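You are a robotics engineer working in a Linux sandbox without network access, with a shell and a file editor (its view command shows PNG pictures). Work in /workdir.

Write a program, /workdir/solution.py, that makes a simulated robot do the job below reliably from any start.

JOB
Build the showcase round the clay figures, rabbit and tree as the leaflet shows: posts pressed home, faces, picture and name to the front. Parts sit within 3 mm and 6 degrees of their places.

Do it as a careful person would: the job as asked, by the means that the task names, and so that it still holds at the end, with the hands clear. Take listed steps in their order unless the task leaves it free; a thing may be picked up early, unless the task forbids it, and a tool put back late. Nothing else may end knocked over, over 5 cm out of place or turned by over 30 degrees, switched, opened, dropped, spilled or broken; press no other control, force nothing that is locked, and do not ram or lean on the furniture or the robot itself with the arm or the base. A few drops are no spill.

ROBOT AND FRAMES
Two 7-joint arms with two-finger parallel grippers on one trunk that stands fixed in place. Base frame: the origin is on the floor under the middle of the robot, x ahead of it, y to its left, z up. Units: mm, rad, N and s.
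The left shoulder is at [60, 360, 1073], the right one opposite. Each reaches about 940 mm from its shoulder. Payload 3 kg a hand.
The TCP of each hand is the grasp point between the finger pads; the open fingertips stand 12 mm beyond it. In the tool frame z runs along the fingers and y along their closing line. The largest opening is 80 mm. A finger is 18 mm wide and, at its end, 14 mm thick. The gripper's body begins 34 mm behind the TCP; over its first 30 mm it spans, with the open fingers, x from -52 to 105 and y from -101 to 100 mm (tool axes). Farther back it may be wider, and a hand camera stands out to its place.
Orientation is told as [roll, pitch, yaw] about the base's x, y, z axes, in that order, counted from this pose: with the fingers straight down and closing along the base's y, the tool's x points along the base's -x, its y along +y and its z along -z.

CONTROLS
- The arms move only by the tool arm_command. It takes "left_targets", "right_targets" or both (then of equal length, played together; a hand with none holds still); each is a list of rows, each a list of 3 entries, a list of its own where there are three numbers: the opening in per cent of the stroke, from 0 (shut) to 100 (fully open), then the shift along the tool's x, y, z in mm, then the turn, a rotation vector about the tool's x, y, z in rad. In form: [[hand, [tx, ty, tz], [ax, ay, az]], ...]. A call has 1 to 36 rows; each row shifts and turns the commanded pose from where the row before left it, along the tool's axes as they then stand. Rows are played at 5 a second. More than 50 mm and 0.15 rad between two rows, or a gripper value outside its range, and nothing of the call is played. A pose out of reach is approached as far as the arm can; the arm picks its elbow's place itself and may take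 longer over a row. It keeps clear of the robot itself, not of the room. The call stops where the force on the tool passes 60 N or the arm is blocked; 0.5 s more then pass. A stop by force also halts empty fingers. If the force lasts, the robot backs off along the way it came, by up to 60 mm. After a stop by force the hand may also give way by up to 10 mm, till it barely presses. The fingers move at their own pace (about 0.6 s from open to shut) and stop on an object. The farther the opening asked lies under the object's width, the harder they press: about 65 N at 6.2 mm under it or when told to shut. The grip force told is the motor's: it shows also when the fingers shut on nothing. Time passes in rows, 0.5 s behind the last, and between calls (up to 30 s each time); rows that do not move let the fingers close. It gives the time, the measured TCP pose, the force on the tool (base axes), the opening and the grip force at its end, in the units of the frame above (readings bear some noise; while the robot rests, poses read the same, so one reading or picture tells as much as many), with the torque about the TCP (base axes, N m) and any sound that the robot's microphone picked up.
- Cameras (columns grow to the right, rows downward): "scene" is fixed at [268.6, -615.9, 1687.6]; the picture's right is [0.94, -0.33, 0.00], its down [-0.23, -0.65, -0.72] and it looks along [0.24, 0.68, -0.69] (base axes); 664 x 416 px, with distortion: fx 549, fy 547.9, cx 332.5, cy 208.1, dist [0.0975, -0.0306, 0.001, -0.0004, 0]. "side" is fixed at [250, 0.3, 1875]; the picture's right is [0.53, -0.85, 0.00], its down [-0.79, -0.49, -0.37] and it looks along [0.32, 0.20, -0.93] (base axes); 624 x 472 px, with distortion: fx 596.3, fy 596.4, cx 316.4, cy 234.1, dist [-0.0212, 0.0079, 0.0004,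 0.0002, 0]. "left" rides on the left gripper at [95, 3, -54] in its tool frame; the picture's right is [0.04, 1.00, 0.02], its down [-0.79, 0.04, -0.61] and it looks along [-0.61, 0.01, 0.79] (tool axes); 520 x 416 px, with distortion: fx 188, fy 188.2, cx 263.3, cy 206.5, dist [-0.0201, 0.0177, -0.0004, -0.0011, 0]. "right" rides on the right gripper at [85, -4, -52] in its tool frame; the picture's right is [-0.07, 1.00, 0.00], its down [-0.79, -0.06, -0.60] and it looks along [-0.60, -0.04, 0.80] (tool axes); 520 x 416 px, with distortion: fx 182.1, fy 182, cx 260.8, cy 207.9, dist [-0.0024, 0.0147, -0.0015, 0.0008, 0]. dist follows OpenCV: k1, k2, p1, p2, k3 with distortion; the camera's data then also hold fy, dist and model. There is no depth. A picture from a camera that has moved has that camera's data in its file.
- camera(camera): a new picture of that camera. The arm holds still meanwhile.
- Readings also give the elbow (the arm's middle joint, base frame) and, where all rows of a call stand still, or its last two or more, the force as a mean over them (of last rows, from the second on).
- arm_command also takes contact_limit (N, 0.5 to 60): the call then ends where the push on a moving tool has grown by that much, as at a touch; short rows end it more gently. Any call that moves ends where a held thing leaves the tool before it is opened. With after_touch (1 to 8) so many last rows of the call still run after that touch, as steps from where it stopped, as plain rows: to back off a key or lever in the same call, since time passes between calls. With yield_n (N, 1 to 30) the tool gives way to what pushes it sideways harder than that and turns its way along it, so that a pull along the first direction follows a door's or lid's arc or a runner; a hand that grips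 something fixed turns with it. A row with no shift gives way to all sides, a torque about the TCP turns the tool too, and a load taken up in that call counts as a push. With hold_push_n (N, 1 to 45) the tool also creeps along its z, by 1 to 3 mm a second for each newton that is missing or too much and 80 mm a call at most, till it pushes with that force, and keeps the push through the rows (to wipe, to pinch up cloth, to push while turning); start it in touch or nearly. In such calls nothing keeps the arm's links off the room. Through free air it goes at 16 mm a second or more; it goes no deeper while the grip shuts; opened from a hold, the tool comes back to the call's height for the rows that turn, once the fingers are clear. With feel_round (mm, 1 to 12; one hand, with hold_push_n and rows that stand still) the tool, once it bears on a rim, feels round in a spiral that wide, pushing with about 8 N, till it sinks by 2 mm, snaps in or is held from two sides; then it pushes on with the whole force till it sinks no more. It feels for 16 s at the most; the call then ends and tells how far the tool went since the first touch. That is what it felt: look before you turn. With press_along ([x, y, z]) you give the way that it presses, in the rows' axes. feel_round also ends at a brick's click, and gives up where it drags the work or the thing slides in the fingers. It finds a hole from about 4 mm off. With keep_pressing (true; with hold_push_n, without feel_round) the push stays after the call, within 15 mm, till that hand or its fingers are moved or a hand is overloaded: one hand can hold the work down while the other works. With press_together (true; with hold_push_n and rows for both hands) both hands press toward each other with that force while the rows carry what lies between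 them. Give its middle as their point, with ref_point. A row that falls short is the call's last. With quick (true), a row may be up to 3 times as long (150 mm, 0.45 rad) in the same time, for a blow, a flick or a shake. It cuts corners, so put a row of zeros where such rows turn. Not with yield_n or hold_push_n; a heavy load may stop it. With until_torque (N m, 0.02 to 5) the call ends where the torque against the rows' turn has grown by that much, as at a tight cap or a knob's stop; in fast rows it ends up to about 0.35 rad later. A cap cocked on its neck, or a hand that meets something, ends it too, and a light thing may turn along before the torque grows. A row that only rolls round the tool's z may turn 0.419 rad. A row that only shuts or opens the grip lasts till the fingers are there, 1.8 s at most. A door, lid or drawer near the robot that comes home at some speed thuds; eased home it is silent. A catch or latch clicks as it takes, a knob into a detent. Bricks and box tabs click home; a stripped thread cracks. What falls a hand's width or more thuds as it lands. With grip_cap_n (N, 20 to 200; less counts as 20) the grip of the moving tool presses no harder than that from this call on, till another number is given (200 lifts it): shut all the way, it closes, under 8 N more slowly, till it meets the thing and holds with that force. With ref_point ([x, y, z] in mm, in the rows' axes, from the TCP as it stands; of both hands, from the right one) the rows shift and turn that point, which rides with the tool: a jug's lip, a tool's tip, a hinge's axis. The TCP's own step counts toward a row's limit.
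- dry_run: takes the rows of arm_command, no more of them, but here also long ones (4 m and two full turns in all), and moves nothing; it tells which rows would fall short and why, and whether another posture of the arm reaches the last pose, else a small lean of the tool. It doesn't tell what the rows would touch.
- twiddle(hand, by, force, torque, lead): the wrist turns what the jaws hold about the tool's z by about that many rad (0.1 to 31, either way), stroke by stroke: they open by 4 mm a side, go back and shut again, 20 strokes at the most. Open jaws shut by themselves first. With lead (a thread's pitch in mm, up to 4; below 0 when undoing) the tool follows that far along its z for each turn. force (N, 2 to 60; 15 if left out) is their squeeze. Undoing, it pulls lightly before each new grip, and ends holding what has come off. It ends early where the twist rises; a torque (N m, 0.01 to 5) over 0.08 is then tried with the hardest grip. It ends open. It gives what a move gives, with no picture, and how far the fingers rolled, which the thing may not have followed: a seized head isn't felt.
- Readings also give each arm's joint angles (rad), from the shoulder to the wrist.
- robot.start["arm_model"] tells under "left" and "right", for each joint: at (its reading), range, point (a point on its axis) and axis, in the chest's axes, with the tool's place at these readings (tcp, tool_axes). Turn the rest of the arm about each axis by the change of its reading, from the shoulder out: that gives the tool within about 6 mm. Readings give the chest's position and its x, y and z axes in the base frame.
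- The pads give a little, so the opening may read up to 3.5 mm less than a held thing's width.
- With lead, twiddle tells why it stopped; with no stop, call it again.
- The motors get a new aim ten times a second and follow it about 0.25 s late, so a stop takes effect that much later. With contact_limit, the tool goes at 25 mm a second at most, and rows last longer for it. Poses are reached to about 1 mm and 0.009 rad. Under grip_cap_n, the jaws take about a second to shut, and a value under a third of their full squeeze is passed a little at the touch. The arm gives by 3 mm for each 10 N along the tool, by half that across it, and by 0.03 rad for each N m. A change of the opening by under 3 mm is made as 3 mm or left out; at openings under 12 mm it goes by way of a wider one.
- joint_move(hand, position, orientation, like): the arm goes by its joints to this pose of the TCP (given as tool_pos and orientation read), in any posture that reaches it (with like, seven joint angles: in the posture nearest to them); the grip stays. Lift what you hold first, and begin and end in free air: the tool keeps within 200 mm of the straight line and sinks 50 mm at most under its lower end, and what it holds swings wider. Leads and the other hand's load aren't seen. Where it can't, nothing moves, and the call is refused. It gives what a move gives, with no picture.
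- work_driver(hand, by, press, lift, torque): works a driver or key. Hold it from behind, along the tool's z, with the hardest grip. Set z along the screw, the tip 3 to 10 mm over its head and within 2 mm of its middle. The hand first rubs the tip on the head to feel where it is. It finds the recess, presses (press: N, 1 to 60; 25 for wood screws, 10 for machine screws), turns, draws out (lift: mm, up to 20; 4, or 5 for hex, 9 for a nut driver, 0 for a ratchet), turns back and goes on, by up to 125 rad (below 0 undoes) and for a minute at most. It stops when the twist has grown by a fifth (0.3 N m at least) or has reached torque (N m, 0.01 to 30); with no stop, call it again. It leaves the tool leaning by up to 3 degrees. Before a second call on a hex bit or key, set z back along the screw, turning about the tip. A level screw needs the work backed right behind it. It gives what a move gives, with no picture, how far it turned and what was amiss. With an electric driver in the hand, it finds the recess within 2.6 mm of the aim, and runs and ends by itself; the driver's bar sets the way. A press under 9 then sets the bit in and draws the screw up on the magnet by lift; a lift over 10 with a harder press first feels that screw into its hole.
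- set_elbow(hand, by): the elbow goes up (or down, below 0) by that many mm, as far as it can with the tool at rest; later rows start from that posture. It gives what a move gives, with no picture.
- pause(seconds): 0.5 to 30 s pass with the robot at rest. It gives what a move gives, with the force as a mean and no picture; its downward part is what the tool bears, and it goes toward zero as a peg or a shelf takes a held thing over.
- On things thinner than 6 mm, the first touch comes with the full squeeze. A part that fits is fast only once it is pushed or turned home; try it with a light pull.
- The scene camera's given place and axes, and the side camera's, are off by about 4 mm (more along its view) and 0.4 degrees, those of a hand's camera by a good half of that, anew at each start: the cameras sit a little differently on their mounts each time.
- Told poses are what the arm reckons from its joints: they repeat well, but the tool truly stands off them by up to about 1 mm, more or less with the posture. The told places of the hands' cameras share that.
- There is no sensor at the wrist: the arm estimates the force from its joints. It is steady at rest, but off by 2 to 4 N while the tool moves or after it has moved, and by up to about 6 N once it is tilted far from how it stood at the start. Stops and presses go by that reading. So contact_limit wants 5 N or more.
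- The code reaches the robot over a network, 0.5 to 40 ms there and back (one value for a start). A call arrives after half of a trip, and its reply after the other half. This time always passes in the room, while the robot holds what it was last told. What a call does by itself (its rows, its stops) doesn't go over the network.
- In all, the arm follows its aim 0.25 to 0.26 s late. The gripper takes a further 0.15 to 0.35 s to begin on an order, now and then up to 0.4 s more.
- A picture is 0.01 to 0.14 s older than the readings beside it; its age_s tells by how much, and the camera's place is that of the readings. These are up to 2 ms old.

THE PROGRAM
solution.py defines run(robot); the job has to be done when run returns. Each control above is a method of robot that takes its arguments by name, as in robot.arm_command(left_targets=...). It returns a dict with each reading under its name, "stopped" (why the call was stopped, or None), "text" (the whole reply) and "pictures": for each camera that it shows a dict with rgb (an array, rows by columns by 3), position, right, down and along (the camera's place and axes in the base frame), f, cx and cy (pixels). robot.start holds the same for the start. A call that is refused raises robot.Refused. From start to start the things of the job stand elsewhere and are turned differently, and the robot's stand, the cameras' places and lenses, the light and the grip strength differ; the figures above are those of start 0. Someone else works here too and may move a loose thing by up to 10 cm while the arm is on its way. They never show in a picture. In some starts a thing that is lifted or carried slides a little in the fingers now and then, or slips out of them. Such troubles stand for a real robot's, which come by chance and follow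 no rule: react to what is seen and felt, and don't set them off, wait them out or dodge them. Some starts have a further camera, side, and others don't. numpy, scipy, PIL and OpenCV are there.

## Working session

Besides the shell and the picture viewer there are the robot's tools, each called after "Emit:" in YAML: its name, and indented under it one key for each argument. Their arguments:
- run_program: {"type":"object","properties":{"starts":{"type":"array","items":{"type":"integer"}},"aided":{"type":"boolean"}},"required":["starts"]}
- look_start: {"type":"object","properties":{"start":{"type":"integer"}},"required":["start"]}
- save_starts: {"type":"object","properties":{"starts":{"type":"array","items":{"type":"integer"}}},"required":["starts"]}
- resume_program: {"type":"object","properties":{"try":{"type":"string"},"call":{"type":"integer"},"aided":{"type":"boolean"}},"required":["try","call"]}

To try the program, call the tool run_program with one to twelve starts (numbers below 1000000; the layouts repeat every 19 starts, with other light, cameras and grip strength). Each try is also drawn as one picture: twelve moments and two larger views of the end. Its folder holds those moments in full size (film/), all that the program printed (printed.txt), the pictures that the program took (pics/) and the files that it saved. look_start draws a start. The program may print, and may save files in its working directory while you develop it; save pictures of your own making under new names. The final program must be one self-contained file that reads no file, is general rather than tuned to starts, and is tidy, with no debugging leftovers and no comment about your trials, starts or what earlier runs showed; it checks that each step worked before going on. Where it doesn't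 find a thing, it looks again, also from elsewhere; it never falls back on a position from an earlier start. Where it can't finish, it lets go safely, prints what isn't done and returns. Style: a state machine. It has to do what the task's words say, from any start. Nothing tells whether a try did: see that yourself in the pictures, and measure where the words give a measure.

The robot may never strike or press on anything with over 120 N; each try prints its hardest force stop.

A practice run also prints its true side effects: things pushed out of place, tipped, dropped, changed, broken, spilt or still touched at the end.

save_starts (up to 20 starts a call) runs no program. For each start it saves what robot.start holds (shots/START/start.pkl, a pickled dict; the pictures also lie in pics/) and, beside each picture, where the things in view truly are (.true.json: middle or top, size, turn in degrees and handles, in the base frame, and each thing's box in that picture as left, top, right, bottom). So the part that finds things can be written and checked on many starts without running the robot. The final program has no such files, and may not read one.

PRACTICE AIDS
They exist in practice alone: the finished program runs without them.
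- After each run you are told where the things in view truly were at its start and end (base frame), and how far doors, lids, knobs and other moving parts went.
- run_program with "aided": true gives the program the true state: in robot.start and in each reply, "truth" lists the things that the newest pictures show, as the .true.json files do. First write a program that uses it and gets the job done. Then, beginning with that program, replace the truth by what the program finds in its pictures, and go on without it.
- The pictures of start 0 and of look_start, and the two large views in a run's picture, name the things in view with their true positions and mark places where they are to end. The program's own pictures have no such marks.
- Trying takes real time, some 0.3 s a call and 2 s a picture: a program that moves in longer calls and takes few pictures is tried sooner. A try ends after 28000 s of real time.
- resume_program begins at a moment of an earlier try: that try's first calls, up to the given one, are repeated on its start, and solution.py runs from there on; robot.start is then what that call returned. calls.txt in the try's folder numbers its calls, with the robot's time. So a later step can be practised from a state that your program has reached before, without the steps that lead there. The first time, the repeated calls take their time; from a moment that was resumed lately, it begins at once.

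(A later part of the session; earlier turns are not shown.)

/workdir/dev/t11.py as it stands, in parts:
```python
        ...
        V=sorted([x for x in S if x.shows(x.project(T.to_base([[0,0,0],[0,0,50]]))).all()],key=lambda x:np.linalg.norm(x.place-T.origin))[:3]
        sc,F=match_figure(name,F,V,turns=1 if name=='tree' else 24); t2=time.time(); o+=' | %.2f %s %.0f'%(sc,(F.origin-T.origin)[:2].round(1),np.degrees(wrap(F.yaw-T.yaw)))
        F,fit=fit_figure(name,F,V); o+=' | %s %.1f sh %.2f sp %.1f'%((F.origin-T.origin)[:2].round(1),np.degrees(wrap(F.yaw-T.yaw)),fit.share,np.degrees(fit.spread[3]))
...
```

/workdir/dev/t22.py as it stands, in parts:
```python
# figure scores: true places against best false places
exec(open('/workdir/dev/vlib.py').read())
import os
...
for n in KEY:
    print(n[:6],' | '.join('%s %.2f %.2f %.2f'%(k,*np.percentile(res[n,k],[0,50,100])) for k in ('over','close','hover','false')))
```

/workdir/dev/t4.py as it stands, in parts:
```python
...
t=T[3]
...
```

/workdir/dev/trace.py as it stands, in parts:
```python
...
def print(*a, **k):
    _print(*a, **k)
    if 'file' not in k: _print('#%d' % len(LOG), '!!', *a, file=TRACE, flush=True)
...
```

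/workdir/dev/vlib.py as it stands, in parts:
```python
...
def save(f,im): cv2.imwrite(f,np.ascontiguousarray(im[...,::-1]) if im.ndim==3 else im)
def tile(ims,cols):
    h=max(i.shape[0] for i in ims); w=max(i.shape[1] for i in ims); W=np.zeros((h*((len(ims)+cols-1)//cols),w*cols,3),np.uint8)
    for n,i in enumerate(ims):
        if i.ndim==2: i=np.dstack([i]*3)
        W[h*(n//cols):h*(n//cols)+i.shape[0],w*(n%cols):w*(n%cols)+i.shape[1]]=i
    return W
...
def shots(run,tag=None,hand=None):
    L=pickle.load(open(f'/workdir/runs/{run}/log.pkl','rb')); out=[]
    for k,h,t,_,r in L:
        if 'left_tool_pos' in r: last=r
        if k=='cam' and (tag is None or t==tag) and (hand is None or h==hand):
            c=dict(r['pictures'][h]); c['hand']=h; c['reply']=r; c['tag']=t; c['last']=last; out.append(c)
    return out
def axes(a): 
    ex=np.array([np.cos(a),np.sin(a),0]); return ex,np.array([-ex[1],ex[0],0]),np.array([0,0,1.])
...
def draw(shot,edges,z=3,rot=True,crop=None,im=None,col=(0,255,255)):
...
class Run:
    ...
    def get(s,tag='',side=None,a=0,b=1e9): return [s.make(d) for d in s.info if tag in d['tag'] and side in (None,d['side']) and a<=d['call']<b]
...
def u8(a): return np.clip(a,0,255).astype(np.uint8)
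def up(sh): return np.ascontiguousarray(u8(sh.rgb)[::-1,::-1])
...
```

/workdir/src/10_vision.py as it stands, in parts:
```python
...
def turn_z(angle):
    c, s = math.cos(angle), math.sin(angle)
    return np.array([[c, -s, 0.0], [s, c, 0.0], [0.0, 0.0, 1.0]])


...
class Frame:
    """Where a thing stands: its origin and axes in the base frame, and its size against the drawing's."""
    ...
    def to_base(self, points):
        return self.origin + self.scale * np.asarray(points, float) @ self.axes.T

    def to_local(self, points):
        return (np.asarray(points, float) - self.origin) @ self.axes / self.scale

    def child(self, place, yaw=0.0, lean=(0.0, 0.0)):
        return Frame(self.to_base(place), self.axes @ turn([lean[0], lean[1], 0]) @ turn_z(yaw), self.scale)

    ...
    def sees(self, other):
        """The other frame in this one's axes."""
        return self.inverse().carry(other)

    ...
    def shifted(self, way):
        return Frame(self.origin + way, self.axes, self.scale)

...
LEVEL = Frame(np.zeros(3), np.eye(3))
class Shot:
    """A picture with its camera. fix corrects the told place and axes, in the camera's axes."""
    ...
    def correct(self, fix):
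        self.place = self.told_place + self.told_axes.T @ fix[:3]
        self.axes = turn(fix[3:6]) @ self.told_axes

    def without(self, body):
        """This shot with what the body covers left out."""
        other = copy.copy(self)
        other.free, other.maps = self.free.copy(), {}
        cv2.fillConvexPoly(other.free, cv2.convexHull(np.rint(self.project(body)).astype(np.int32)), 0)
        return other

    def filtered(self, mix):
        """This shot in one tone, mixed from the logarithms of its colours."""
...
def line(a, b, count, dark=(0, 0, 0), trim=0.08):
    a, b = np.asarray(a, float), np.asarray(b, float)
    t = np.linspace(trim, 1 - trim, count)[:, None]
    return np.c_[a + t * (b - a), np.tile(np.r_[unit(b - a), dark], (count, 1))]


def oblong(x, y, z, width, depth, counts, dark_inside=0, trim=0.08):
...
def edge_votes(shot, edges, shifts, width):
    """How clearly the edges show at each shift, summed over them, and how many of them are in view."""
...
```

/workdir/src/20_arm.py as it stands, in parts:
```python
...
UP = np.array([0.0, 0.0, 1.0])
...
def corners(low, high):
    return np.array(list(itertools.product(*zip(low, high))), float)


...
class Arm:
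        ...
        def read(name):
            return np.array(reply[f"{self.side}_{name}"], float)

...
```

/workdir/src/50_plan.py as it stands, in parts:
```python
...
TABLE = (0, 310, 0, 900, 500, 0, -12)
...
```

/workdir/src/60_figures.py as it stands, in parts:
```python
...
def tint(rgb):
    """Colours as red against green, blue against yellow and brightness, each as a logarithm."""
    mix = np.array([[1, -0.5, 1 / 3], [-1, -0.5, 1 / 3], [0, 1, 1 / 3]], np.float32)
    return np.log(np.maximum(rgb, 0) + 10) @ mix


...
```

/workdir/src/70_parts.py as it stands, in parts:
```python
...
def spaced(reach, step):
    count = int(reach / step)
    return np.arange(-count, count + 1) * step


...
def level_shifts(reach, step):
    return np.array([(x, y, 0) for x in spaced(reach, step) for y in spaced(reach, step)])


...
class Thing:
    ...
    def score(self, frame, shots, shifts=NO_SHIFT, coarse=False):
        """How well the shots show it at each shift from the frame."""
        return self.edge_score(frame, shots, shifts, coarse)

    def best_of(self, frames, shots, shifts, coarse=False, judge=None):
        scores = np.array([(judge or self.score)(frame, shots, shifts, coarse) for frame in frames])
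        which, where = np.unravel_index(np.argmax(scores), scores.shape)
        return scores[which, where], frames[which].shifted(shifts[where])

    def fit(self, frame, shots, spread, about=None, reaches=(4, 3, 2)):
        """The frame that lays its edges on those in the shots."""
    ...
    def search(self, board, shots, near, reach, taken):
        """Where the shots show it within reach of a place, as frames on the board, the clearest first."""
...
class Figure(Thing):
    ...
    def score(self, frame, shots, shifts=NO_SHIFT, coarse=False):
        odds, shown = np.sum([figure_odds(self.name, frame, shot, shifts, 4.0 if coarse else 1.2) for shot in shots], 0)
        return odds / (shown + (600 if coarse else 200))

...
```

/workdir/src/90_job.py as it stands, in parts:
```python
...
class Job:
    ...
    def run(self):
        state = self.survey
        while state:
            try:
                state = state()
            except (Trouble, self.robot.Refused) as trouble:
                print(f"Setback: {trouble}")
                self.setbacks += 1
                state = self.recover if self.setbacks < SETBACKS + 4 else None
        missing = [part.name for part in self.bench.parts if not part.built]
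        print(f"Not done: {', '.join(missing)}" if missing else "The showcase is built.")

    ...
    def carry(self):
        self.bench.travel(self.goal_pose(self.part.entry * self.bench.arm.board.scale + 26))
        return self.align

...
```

```bash
cd /workdir && export OMP_NUM_THREADS=1; cat > /tmp/a.py <<'EOF'
exec(open('/workdir/dev/vlib.py').read())
import os
PAPER=(3,0,-3)
class Leaflet(Thing):
    bulk=[(210,0,0,265)]; spread=(8,8,0.5,0.005,0.002,0.03); blur=2.0
    def edges(self,eye):
        sides=[line((210*s,0,0),(210*s,67,132),10,(-s,0,0)) for s in (-1,1)]
        return {PAPER:np.vstack([line((-210,0,0),(210,0,0),30,UP,0.02),*sides])}
ims=[]
for run in sorted(os.listdir('runs')):
    if run[:3]!='015': continue
    R=Run(run); B=Frame(*R.info[-1]['board']); S=R.get('','left',0,28)[:4]; d=[d for d in R.info if d['side']=='left' and d['board']][0]; B=Frame(*d['board'])
    for x in S: x.correct(d['fix'])
    T={t['name']:t for n,k,r in R.log for t in r.get('truth') or [] if 'leaflet' in t['name'] or 'board' in t['name']}
    U=Frame(B.origin,B.axes); L=Leaflet('l'); t0=time.time()
    sc,f=L.best_of([U.child((0,205,-12),y) for y in spaced(0.2,0.025)],S,np.array([(x,y,0) for x in spaced(110,6) for y in spaced(36,3)])@U.axes.T,True)
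    g=L.fit(f,S,L.spread); t=T['showcase leaflet']; tf=U.sees(Frame([*t['centre'][:2],0],turn_z(np.radians(t['yaw']))).child((0,-96.5,0))); e=U.sees(g)
    o=' | '.join('%s %s %s y%.0f'%(n[:14],U.to_local(t['centre']).round()[:2],t['size'][:2],t['yaw']-np.degrees(U.yaw)) for n,t in T.items() if 'showcase' not in n)
    print(run[9:],'%.2f %.2f'%(sc,L.score(g,S)[0]),(e.origin-tf.origin)[:2].round(),'%.1f'%np.degrees(e.yaw-tf.yaw),'t%.1f'%(time.time()-t0),o)
    if len(ims)<3: ims.append(draw(S[2],g.edges(L.edges(0)[PAPER]),z=1))
save('v/a.png',tile(ims,3))
EOF
python /tmp/a.py | sed 's/  */ /g'
```

```text
0 0.53 0.50 [-2. -0.] 0.4 t0.4 
1 0.50 0.44 [-129. -5.] -3.1 t0.3 
10 0.46 0.39 [ 2. -19.] 5.4 t0.3 
13 0.54 0.50 [-2. 3.] -0.3 t0.3 
14 0.46 0.36 [ 10. -35.] -1.0 t0.3 
16 0.42 0.35 [-66. -40.] -6.7 t0.3 
17 0.50 0.43 [72. 5.] -0.1 t0.3 
2 0.47 0.44 [-1. 1.] -0.1 t0.3 
3 0.48 0.43 [-3. 1.] -0.6 t0.3 
5 0.44 0.36 [-30. -43.] -5.7 t0.3 
8 0.46 0.39 [-0. 1.] -0.1 t0.3 
9 0.46 0.45 [-2. 2.] -0.1 t0.3 
```

```bash
cd /workdir && export OMP_NUM_THREADS=1; cat > /tmp/a.py <<'EOF'
exec(open('/workdir/dev/vlib.py').read())
import os
PAPER=(2,0,-2)
class Leaflet(Thing):
    bulk=[(210,0,0,265)]; spread=(8,8,0.5,0.005,0.002,0.03); blur=2.5
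    def edges(self,eye):
        return {PAPER:LEVEL.child((0,67,132.5),0,(1.103,0)).edges(oblong(0,0,0,420,297,(24,18),1,0.03))}
ims=[]
for run in sorted(os.listdir('runs')):
    if run[:3]!='015': continue
    R=Run(run); B=Frame(*R.info[-1]['board']); S=R.get('','left',0,28)[:4]; d=[d for d in R.info if d['side']=='left' and d['board']][0]; B=Frame(*d['board'])
    for x in S: x.correct(d['fix'])
    T={t['name']:t for n,k,r in R.log for t in r.get('truth') or [] if 'leaflet' in t['name'] or 'board' in t['name']}
    U=Frame(B.origin,B.axes); L=Leaflet('l'); t=T['showcase leaflet']; tf=U.sees(Frame([*t['centre'][:2],0],turn_z(np.radians(t['yaw']))).child((0,-96.5,0)))
    err=lambda g:'%s %.1f'%((U.sees(g).origin-tf.origin)[:2].round(),np.degrees(U.sees(g).yaw-tf.yaw))
    sc=Shot(R.start['pictures']['scene']); o=run[9:]
    for Q in ([sc],S,[sc]+S[:2]):
        v,f=L.best_of([U.child((0,205,-12),y) for y in spaced(0.2,0.025)],Q,np.array([(x,y,0) for x in spaced(110,6) for y in spaced(36,4)])@U.axes.T,True)
        o+=' | %.2f %s'%(v,err(f))
        if len(Q)==1:
            v,g=L.best_of([f.child((0,0,0),y) for y in spaced(0.04,0.01)],S,level_shifts(12,2),True); o+=' -> %.2f %s'%(v,err(g))
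    print(o)
EOF
python /tmp/a.py | sed 's/  */ /g'
```

```text
0 | 0.28 [-2. 16.] 0.6 -> 0.42 [2. 2.] 0.6 | 0.42 [-2. -0.] -0.8 | 0.27 [-2. 4.] -0.8
1 | 0.35 [-159. -14.] 1.5 -> 0.35 [-151. -6.] -0.8 | 0.41 [-129. -6.] -2.8 | 0.41 [-159. -6.] -1.3
10 | 0.28 [-5. 5.] 0.7 -> 0.40 [-1. -5.] -0.5 | 0.41 [ 7. -15.] 5.0 | 0.33 [ -5. -15.] 0.7
13 | 0.31 [ -3. -12.] 0.3 -> 0.46 [-1. 1.] -0.2 | 0.48 [-3. 4.] -1.1 | 0.32 [-3. 0.] 0.3
14 | 0.29 [-44. -34.] 0.4 -> 0.39 [-49. -33.] -1.9 | 0.41 [ 10. -30.] -1.0 | 0.34 [-44. -34.] 0.4
16 | 0.27 [37. 7.] -0.0 -> 0.29 [33. 4.] -0.6 | 0.39 [-65. -41.] -7.2 | 0.27 [37. 7.] -0.0
17 | 0.26 [-16. -37.] 3.4 -> 0.41 [-13. -50.] 1.1 | 0.44 [104. 7.] 0.5 | 0.32 [-40. -41.] -3.8
2 | 0.21 [-8. -3.] 1.6 -> 0.34 [1. 3.] -0.1 | 0.33 [-2. 5.] -1.2 | 0.26 [-2. -3.] 0.2
3 | 0.25 [7. 8.] -0.4 -> 0.42 [ 3. -1.] 1.8 | 0.41 [1. 0.] 1.0 | 0.29 [-95. -20.] -0.4
5 | 0.31 [ 19. -15.] 0.5 -> 0.30 [ 6. -4.] 2.2 | 0.39 [-11. -47.] -3.8 | 0.28 [-11. -47.] -11.0
8 | 0.27 [-17. -5.] -0.9 -> 0.37 [-4. 3.] -1.4 | 0.41 [ 7. -1.] 2.0 | 0.33 [ 1. -5.] 0.6
9 | 0.30 [ 9. -9.] -0.0 -> 0.43 [0. 3.] 1.1 | 0.43 [-3. 3.] -0.0 | 0.32 [-3. -5.] -0.0
```

```bash
cd /workdir && export OMP_NUM_THREADS=1; cat > /tmp/b.py <<'EOF'
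exec(open('/workdir/dev/vlib.py').read())
ims=[]
for s in (1,14,16,17):
    R=Run(s); sh=R.get('','left',0,28)[2]; t=tint(cv2.GaussianBlur(sh.rgb,(0,0),1))-tint(sh.tone)
    ims+= [cv2.resize(up(sh),None,fx=.75,fy=.75,interpolation=cv2.INTER_AREA),cv2.resize(u8(100+400*(t[...,1]-t[...,0]/2))[::-1,::-1],None,fx=.75,fy=.75,interpolation=cv2.INTER_AREA)]
save('v/a.png',tile(ims,4))
EOF
python /tmp/b.py
```

```text
(no output)
```

View /workdir/v/a.png

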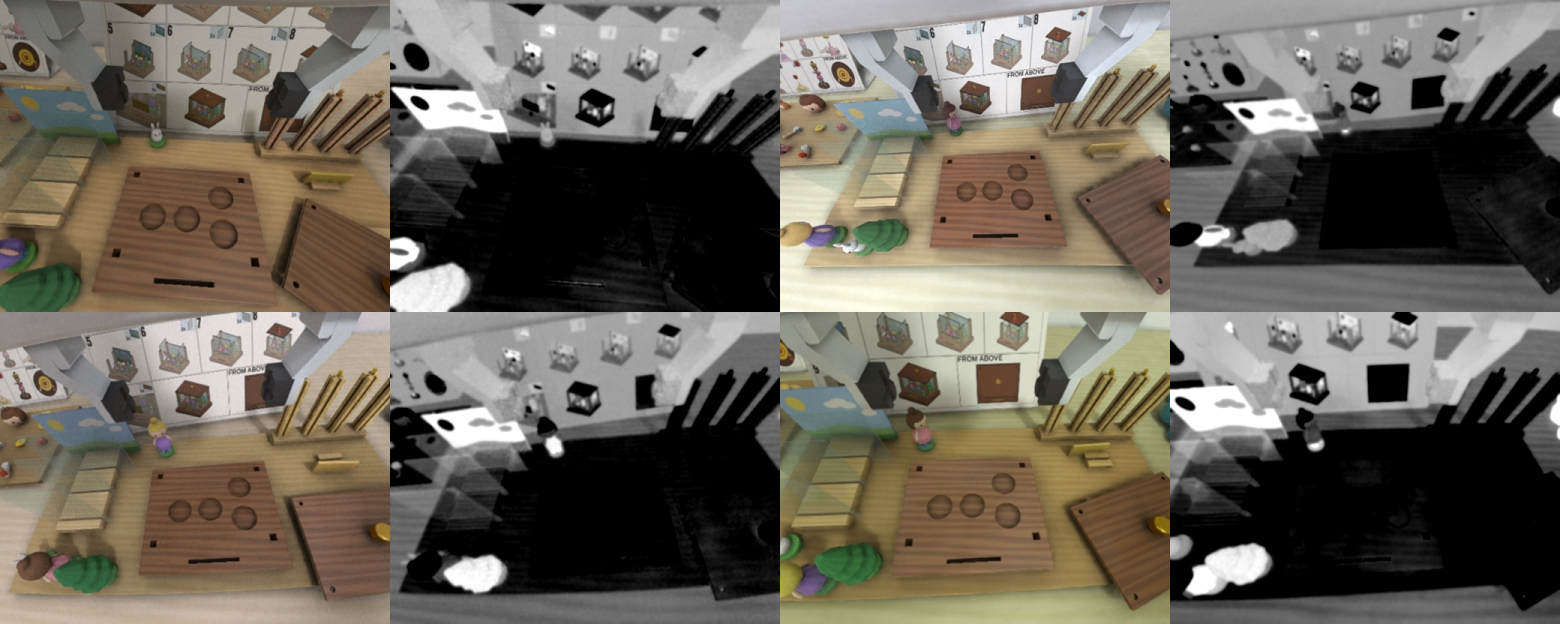

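```bash
cd /workdir && export OMP_NUM_THREADS=1; cat > /tmp/a.py <<'EOF'
exec(open('/workdir/dev/vlib.py').read())
import os
def sight_leaflet(board, shots,mix,w):
    foot = line((-160, 0, 0), (160, 0, 0), 40, UP, 0)
    views=[]
    for shot in shots:
        for low,high in (((-290,-95,0),(300,168,0)),((-270,130,0),(-120,145,105)),((120,125,0),(290,150,120))):
            shot = shot.without(board.to_base(corners(low,high)))
        views.append(shot.filtered(mix))
    feet=[LEVEL.child((0,205,TABLE[6]),yaw) for yaw in spaced(0.2,0.01)]
    shifts=np.outer(spaced(45,1.5),(0,1,0))
    votes=np.array([sum(edge_votes(view,board.carry(f).edges(foot),board.to_base(shifts)-board.origin,w)[0] for view in views) for f in feet])
    i,j=np.unravel_index(np.argmax(votes),votes.shape)
    return votes[i,j],feet[i].shifted(shifts[j])
for run in sorted(os.listdir('runs')):
    if run[:3]!='015': continue
    R=Run(run); o=run[9:]
    T={t['name']:t for n,k,r in R.log for t in r.get('truth') or [] if 'leaflet' in t['name'] or 'board' in t['name']}
    for side in ('left','right'):
        S=R.get('',side,0,28)[:4]; d=[d for d in R.info if d['side']==side and d['board']][0]; B=Frame(*d['board'])
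        for x in S: x.correct(d['fix'])
        t=T['showcase leaflet']; tf=B.sees(Frame([*t['centre'][:2],0],turn_z(np.radians(t['yaw']))).child((0,-96.5,0)))
        for mix,w in (((3,0,-3),2),((1.5,.5,-2),1.5)):
            v,f=sight_leaflet(B,S,mix,w); o+=' | %.0f %4.0f %4.1f'%(v,tf.sees(f).origin[1],np.degrees(f.yaw-tf.yaw))
    print(o)
EOF
python /tmp/a.py
```

```text
0 | 82    1  1.2 | 67    1  1.2 | 78    1  0.4 | 62    1  0.4
1 | 69    7  0.1 | 52    7  0.1 | 59    3  0.3 | 46    3  0.3
10 | 48    6  1.8 | 38    6  1.2 | 72    3  0.6 | 55    3  0.6
13 | 103    3 -0.2 | 88    3 -0.2 | 102    3 -0.4 | 87    3 -0.4
14 | 77    4  0.4 | 63    3  0.4 | 66    3  0.4 | 53    3  0.4
16 | 78    4 -1.5 | 61    3 -0.9 | 72    3 -1.7 | 55    3 -1.1
17 | 97    3 -0.0 | 82    3 -0.0 | 100    3 -0.0 | 85    3 -0.0
2 | 70    4 -0.7 | 54    4 -0.7 | 69    5 -0.0 | 53    5 -0.0
3 | 89    3 -1.0 | 70    1 -0.4 | 87    4 -1.7 | 70    2 -1.1
5 | 82    2 -0.4 | 63    2 -0.4 | 83    2 -0.3 | 64    2 -0.3
8 | 87    2 -0.0 | 68    2 -0.0 | 88    1 -0.6 | 69    1 -0.6
9 | 104    1  0.3 | 88    1  0.3 | 101    3  0.2 | 86    3  0.2
```

```bash
cd /workdir && cat > dev/stats.py <<'EOF'
# errors and scores by context from traces: stats.py RUNPREFIX [thing regex]
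import re,glob,sys,numpy as np
D={}
for f in sorted(glob.glob(f'/workdir/runs/{sys.argv[1]}*/trace.txt')):
    part=state=''
    for l in open(f):
        m=re.match(r'#\d+ ([A-Z_]+) (.*?) ?(t=\d+)?$',l.rstrip('\n'))
        if m:
            state=m[1]
            if state=='FIND': part=m[2]
            continue
        m=re.match(r'#(\d+)\s+(measure|held) (.*?)( \d)? s(-?[\d.]+) .*?\((.*?)\) y(\S+) t(\S+).*true \((.*?)\) y(\S+) t(\d+)',l)
        if m and re.search(sys.argv[2] if len(sys.argv)>2 else '',m[2]+' '+m[3]) and m[3] in (part,'plinth'):
            a=np.array(m[6].split(),float); b=np.array(m[9].split(),float); sym=90 if part=='post' else 180
            e=np.linalg.norm(a[:2]-b[:2]); y=abs((float(m[7])-float(m[10])+sym/2)%sym-sym/2)*(m[3]!='tree')
            if e<15: D.setdefault((m[2],m[3],part,state),[]).append((float(m[5]),e,y,f.split('start')[1].split('/')[0]+'#'+m[1]))
for k,v in D.items():
    s,e,y=np.array([x[:3] for x in v]).T
    print(k[0][0],k[1][:6] if k[1]!=k[2] else '',k[2][:6],k[3].lower(),len(v),'s %.2f %.2f'%(s.min(),np.median(s)),'e %.1f %.1f'%(np.median(e),e.max()),v[np.argmax(e)][3],'yaw %.1f'%y.max())
EOF
python dev/stats.py 015 plinth; python dev/stats.py 015 'held'
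```

```text
m plinth rabbit align 14 s 0.64 0.68 e 0.5 1.3 3#53 yaw 1.0
m plinth rabbit check 14 s 0.73 0.78 e 0.6 1.1 1#66 yaw 1.0
m plinth tree align 10 s 0.63 0.70 e 0.6 1.3 1#85 yaw 1.0
m plinth tree check 10 s 0.74 0.77 e 0.6 1.0 1#96 yaw 1.0
m plinth pink f align 10 s 0.65 0.70 e 0.6 1.1 1#119 yaw 1.0
m plinth pink f check 10 s 0.76 0.81 e 0.7 1.0 9#162 yaw 1.0
m plinth purple align 12 s 0.52 0.73 e 0.7 1.1 14#174 yaw 1.0
m plinth purple check 12 s 0.82 0.83 e 0.7 1.1 9#202 yaw 1.0
m plinth post align 38 s 0.45 0.68 e 0.7 1.5 1#193 yaw 0.9
m plinth post check 38 s 0.47 0.71 e 0.6 1.4 1#207 yaw 0.9
m plinth backdr align 9 s 0.64 0.67 e 0.8 1.3 0#323 yaw 0.8
m plinth narrow align 18 s 0.56 0.62 e 0.8 1.7 0#351 yaw 0.8
m plinth wide p align 9 s 0.48 0.53 e 0.8 1.6 9#461 yaw 0.9
m plinth lid align 11 s 0.35 0.46 e 0.8 7.7 14#488 yaw 3.6
m plinth lid check 9 s 0.46 0.52 e 0.6 1.7 1#515 yaw 0.9
m plinth name p check 53 s 0.53 0.60 e 0.6 1.6 14#733 yaw 1.3
h  rabbit lift 14 s 0.33 0.53 e 0.8 3.7 5#50 yaw 14.4
h  rabbit align 14 s 0.33 0.55 e 1.0 4.6 5#52 yaw 14.9
h  tree lift 10 s 0.50 0.56 e 0.7 3.9 16#84 yaw 0.0
h  tree align 10 s 0.50 0.56 e 0.8 3.2 5#113 yaw 0.0
h  pink f lift 10 s 0.58 0.64 e 0.7 1.9 16#117 yaw 1.5
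h  pink f align 10 s 0.55 0.59 e 0.7 1.6 16#119 yaw 3.3
h  purple lift 12 s 0.60 0.62 e 0.8 2.1 14#172 yaw 1.9
h  purple align 12 s 0.58 0.60 e 0.6 1.1 16#157 yaw 6.4
h  post lift 38 s 0.46 0.57 e 0.9 14.7 5#232 yaw 0.8
h  post align 38 s 0.49 0.62 e 1.0 8.4 5#234 yaw 0.8
h  backdr lift 9 s 0.00 0.00 e 0.7 1.0 13#326 yaw 0.9
h  backdr align 9 s 0.00 0.00 e 0.8 1.2 1#325 yaw 0.9
h  narrow lift 18 s 0.00 0.00 e 0.5 0.9 5#439 yaw 0.9
h  narrow align 18 s 0.00 0.00 e 0.6 1.1 16#371 yaw 0.9
h  wide p lift 9 s 0.00 0.00 e 0.8 1.3 5#467 yaw 0.8
h  wide p align 9 s 0.00 0.00 e 0.9 1.4 14#460 yaw 0.7
h  lid lift 11 s 0.56 0.59 e 0.8 1.2 13#438 yaw 1.2
h  lid align 11 s 0.56 0.60 e 0.8 2.0 14#488 yaw 0.8
h  name p lift 54 s 0.49 0.56 e 1.2 2.6 1#559 yaw 1.6
h  name p align 54 s 0.48 0.55 e 0.9 2.0 17#556 yaw 2.0
```

```bash
cd /workdir && wc -l src/* && cat build.sh && cat src/00_head.py src/10_vision.py
```

```text
   11 src/00_head.py
  254 src/10_vision.py
  199 src/20_arm.py
  109 src/30_plinth.py
   45 src/40_survey.py
  113 src/50_plan.py
  130 src/60_figures.py
  408 src/70_parts.py
  110 src/80_bench.py
  209 src/90_job.py
 1588 total
#!/bin/bash
# build.sh            -> final program;  build.sh dev/x.py ... -> with logging and extra files
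cd /workdir
if [ $# -eq 0 ]; then cat src/*.py > solution.py; else cat src/*.py "$@" dev/log.py > solution.py; fi
python -m py_compile solution.py && wc -l solution.py
"""Builds the showcase round the clay figures in the leaflet's order, guided by the hands' cameras and by touch."""

import copy
import itertools
import math
from collections import namedtuple

import cv2
import numpy as np
from scipy import ndimage

# ---------------------------------------------------------------- pictures


def turn(vector):
    """Rotation matrix of a rotation vector."""
    return cv2.Rodrigues(np.asarray(vector, float))[0]


def turn_z(angle):
    c, s = math.cos(angle), math.sin(angle)
    return np.array([[c, -s, 0.0], [s, c, 0.0], [0.0, 0.0, 1.0]])


def wrap(angle, period=2 * math.pi):
    return (angle + period / 2) % period - period / 2


def unit(vectors):
    return vectors / np.maximum(np.linalg.norm(vectors, axis=-1, keepdims=True), 1e-9)


class Frame:
    """Where a thing stands: its origin and axes in the base frame, and its size against the drawing's."""

    def __init__(self, origin, axes, scale=1.0):
        self.origin, self.axes, self.scale = np.array(origin, float), np.array(axes, float), scale

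    @property
    def yaw(self):
        return math.atan2(self.axes[1, 0], self.axes[0, 0])

    def to_base(self, points):
        return self.origin + self.scale * np.asarray(points, float) @ self.axes.T

    def to_local(self, points):
        return (np.asarray(points, float) - self.origin) @ self.axes / self.scale

    def child(self, place, yaw=0.0, lean=(0.0, 0.0)):
        return Frame(self.to_base(place), self.axes @ turn([lean[0], lean[1], 0]) @ turn_z(yaw), self.scale)

    def carry(self, inner):
        """The frame that is given in this one's axes, in the base frame."""
        return Frame(self.to_base(inner.origin), self.axes @ inner.axes, self.scale * inner.scale)

    def inverse(self):
        return Frame(self.to_local(np.zeros(3)), self.axes.T, 1 / self.scale)

    def sees(self, other):
        """The other frame in this one's axes."""
        return self.inverse().carry(other)

    def edges(self, rows):
        return np.c_[self.to_base(rows[:, :3]), rows[:, 3:6] @ self.axes.T, rows[:, 6:9] @ self.axes.T]

    def shifted(self, way):
        return Frame(self.origin + way, self.axes, self.scale)

    def nudged(self, about, change):
        """This frame, shifted along and turned about the axes of another."""
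        swing = turn(about.axes @ change[3:])
        return Frame(about.origin + swing @ (self.origin - about.origin) + about.axes @ change[:3],
                     swing @ self.axes, self.scale)


LEVEL = Frame(np.zeros(3), np.eye(3))


class Shot:
    """A picture with its camera. fix corrects the told place and axes, in the camera's axes."""

    def __init__(self, picture, fix=None):
        self.rgb = np.asarray(picture["rgb"], np.float32)
        u, _, vt = np.linalg.svd([picture["right"], picture["down"], picture["along"]])
        self.told_axes = u @ vt
        self.told_place = np.array(picture["position"], float)
        self.focal = np.array([picture["f"], picture.get("fy", picture["f"])], float)
        self.centre = np.array([picture["cx"], picture["cy"]], float)
        self.dist = np.array(picture.get("dist", np.zeros(5)), float)
        self.free = np.ones(self.rgb.shape[:2], np.uint8)
        self.tool, self.opening, self.tone, self.maps = None, None, None, {}
        self.correct(np.zeros(6) if fix is None else fix)

    def correct(self, fix):
        self.place = self.told_place + self.told_axes.T @ fix[:3]
        self.axes = turn(fix[3:6]) @ self.told_axes

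    def without(self, body):
        """This shot with what the body covers left out."""
        other = copy.copy(self)
        other.free, other.maps = self.free.copy(), {}
        cv2.fillConvexPoly(other.free, cv2.convexHull(np.rint(self.project(body)).astype(np.int32)), 0)
        return other

    def filtered(self, mix):
        """This shot in one tone, mixed from the logarithms of its colours."""
        if mix is None:
            return self
        if mix not in self.maps:
            tone = np.log(cv2.GaussianBlur(self.rgb, (0, 0), 0.6) + 20) @ np.array(mix, np.float32)
            other = self.maps[mix] = copy.copy(self)
            other.rgb, other.maps = 100 * np.exp(np.clip(tone - np.median(tone), -2, 1))[..., None], {}
        return self.maps[mix]

    def light(self, blur):
        if blur not in self.maps:
            self.maps[blur] = np.log(cv2.GaussianBlur(self.rgb, (0, 0), blur) + 20).reshape(self.rgb.shape)
        return self.maps[blur]

    def project(self, points):
        q = (np.asarray(points, float) - self.place) @ self.axes.T
        depth = np.maximum(q[..., 2], 1.0)
        x, y = np.clip(q[..., 0] / depth, -3, 3), np.clip(q[..., 1] / depth, -3, 3)
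        k1, k2, p1, p2, k3 = self.dist
        r = np.minimum(x * x + y * y, 4.0)
        gain = 1 + r * (k1 + r * (k2 + r * k3))
        u = x * gain + 2 * p1 * x * y + p2 * (r + 2 * x * x)
        v = y * gain + p1 * (r + 2 * y * y) + 2 * p2 * x * y
        return np.stack([u, v], -1) * self.focal + self.centre

    def rays(self, pixels):
        matrix = np.array([[self.focal[0], 0, self.centre[0]], [0, self.focal[1], self.centre[1]], [0, 0, 1]])
        flat = cv2.undistortPoints(np.asarray(pixels, float).reshape(-1, 1, 2), matrix, self.dist)[:, 0]
        return unit(np.c_[flat, np.ones(len(flat))] @ self.axes)

    def holds(self, pixels):
        """Which pixels lie in the picture."""
        return np.all((pixels >= 2) & (pixels < np.array(self.free.shape[::-1]) - 3), -1)

    def shows(self, pixels):
        """Which pixels lie in the picture and are not covered by the hand."""
        inside = self.holds(pixels)
        at = np.rint(pixels * inside[..., None]).astype(int)
        return inside & (self.free[at[..., 1], at[..., 0]] > 0)

    def sample(self, pixels, image=None):
        image = self.rgb if image is None else image
        flat = np.asarray(pixels, np.float32).reshape(-1, 2)
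        padded = np.zeros((-(-len(flat) // 1024) * 1024, 2), np.float32)
        padded[:len(flat)] = flat
        out = cv2.remap(image, padded.reshape(-1, 1024, 2), None, cv2.INTER_CUBIC, borderMode=cv2.BORDER_REPLICATE)
        return out.reshape((-1,) + image.shape[2:])[:len(flat)].reshape(pixels.shape[:-1] + image.shape[2:])


# An edge model is an array with a row for each point: its place, the edge's direction there,
# and a direction toward the darker side (zero where that is not known).


def line(a, b, count, dark=(0, 0, 0), trim=0.08):
    a, b = np.asarray(a, float), np.asarray(b, float)
    t = np.linspace(trim, 1 - trim, count)[:, None]
    return np.c_[a + t * (b - a), np.tile(np.r_[unit(b - a), dark], (count, 1))]


def oblong(x, y, z, width, depth, counts, dark_inside=0, trim=0.08):
    w, d = width / 2, depth / 2
    rows = []
    for s in (-1, 1):
        rows.append(line((x - w, y + s * d, z), (x + w, y + s * d, z), counts[0], (0, -s * dark_inside, 0), trim))
        rows.append(line((x + s * w, y - d, z), (x + s * w, y + d, z), counts[1], (-s * dark_inside, 0, 0), trim))
    return np.vstack(rows)


def ring(x, y, z, radius, count, dark_inside=0):
    a = (np.arange(count) + 0.5) * 2 * math.pi / count
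    out = np.c_[np.cos(a), np.sin(a), np.zeros(count)]
    return np.c_[(x, y, z) + radius * out, -out[:, 1], out[:, 0], out[:, 2], -dark_inside * out]


def box_outline(size, eye, step):
    """The outline, dark inside, of a box that stands on the origin."""
    half, middle, rows = np.array(size) / 2, np.array([0, 0, size[2] / 2]), []
    for axis, s, t in itertools.product(range(3), (-1, 1), (-1, 1)):
        along, first, second = np.roll(np.eye(3), -axis, 0) * [[1], [s], [t]]
        centre = middle + (first + second) * half
        if ((eye - centre) @ first > 0) != ((eye - centre) @ second > 0):
            count = math.ceil(size[axis] / step)
            rows.append(line(centre - along * half, centre + along * half, count, -first - second, 0.5 / count))
    return np.vstack(rows)


def in_picture(shot, edges):
    """The edges' pixels, their directions along and across, and the sign of their dark side."""
    at = shot.project(edges[:, :3])
    along = unit(shot.project(edges[:, :3] + 0.5 * edges[:, 3:6]) - at)
    across = np.c_[-along[:, 1], along[:, 0]]
    dark = shot.project(edges[:, :3] + 0.5 * edges[:, 6:9]) - at
    return at, along, across, np.sign(np.round(np.sum(dark * across, 1), 3))


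def edge_votes(shot, edges, shifts, width):
    """How clearly the edges show at each shift, summed over them, and how many of them are in view."""
    _, _, across, sign = in_picture(shot, edges)
    pixels, light = shot.project(edges[:, :3] + shifts[:, None]), shot.light(0.55 * width)
    step = shot.sample(pixels - width * across, light) - shot.sample(pixels + width * across, light)
    step = np.where(sign == 0, np.sqrt(np.mean(step ** 2, 2)), sign * step.mean(2))
    seen = shot.shows(pixels)
    return np.sum(step / (np.abs(step) + 0.12) * seen, 1), seen.sum(1)


def find_edges(shot, edges, reach):
    """Looks across each model edge for the picture's edge: normals, places and whether one was found."""
    at, along, across, sign = in_picture(shot, edges)
    steps = np.arange(-reach - 1.5, reach + 1.6, 0.5)
    spots = at[:, None, None] + steps[:, None, None] * across[:, None, None]
    profile = shot.sample(spots + np.array([-1.2, 0, 1.2])[:, None] * along[:, None, None]).mean(2)
    slope = (profile[:, 4:] + profile[:, 3:-1] - profile[:, 1:-3] - profile[:, :-4]) / 3
    steps = steps[2:-2]
    strength = np.where(sign[:, None] == 0, np.sqrt((slope ** 2).mean(2)), -sign[:, None] * slope.mean(2))
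    mid = strength[:, 1:-1]
    peaks = np.where((mid >= strength[:, :-2]) & (mid > strength[:, 2:]), mid, 0)
    best = np.argmax(peaks * np.exp(-0.5 * (steps[1:-1] / reach) ** 2), 1)
    rows = np.arange(len(at))
    a, b, c = (strength[rows, best + i] for i in range(3))
    shift = steps[best + 1] + 0.25 * np.clip((c - a) / np.maximum(2 * b - a - c, 1e-6), -1, 1)
    found = (peaks[rows, best] > 2.0) & shot.holds(at)
    return across, at + shift[:, None] * across, found


Fit = namedtuple("Fit", "x share rms spread")


def fit_edges(shots, model, start, spread, reaches=(5, 3, 2), visible=None, prior=None):
    """Fits the numbers of model(x, shot) to the edges in the shots; spread says how far each may stray."""
    x, spread = np.array(start, float), np.array(spread, float)
    prior = x.copy() if prior is None else np.array(prior, float)
    for reach in reaches:
        targets, wanted = [], 0
        for shot in shots:
            edges = model(x, shot)
            across, place, found = find_edges(shot, edges, reach)
            pixels = shot.project(edges[:, :3])
            seen = shot.shows(pixels) if visible is None else shot.holds(pixels) & visible(x, shot, edges)
            wanted += seen.sum()
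            targets.append((across, place, found & seen))

        def misses(values):
            parts = []
            for shot, (across, place, use) in zip(shots, targets):
                points = model(values, shot)[use, :3]
                parts.append(np.sum((shot.project(points) - place[use]) * across[use], 1))
            return np.concatenate(parts)

        miss = misses(x)
        jacobian = np.array([misses(x + step) - miss for step in np.diag(spread * 1e-3)]).T * 1e3
        change = np.zeros(len(x))
        for width in (reach, reach / 2, reach / 4, reach / 5):
            weight = 1 / (1 + ((miss + jacobian @ change) / width) ** 2) ** 2
            normal = jacobian.T @ (jacobian * weight[:, None]) + np.eye(len(x))
            change = -np.linalg.solve(normal, jacobian.T @ (weight * miss) + (x - prior) / spread)
        x = x + change * spread
    miss = misses(x)
    good = np.abs(miss) < 0.8
    rms = float(np.sqrt(np.mean(miss[good] ** 2))) if good.any() else 9.0
    return Fit(x, good.sum() / max(wanted, 12), rms, np.sqrt(np.diag(np.linalg.inv(normal))) * spread)
```

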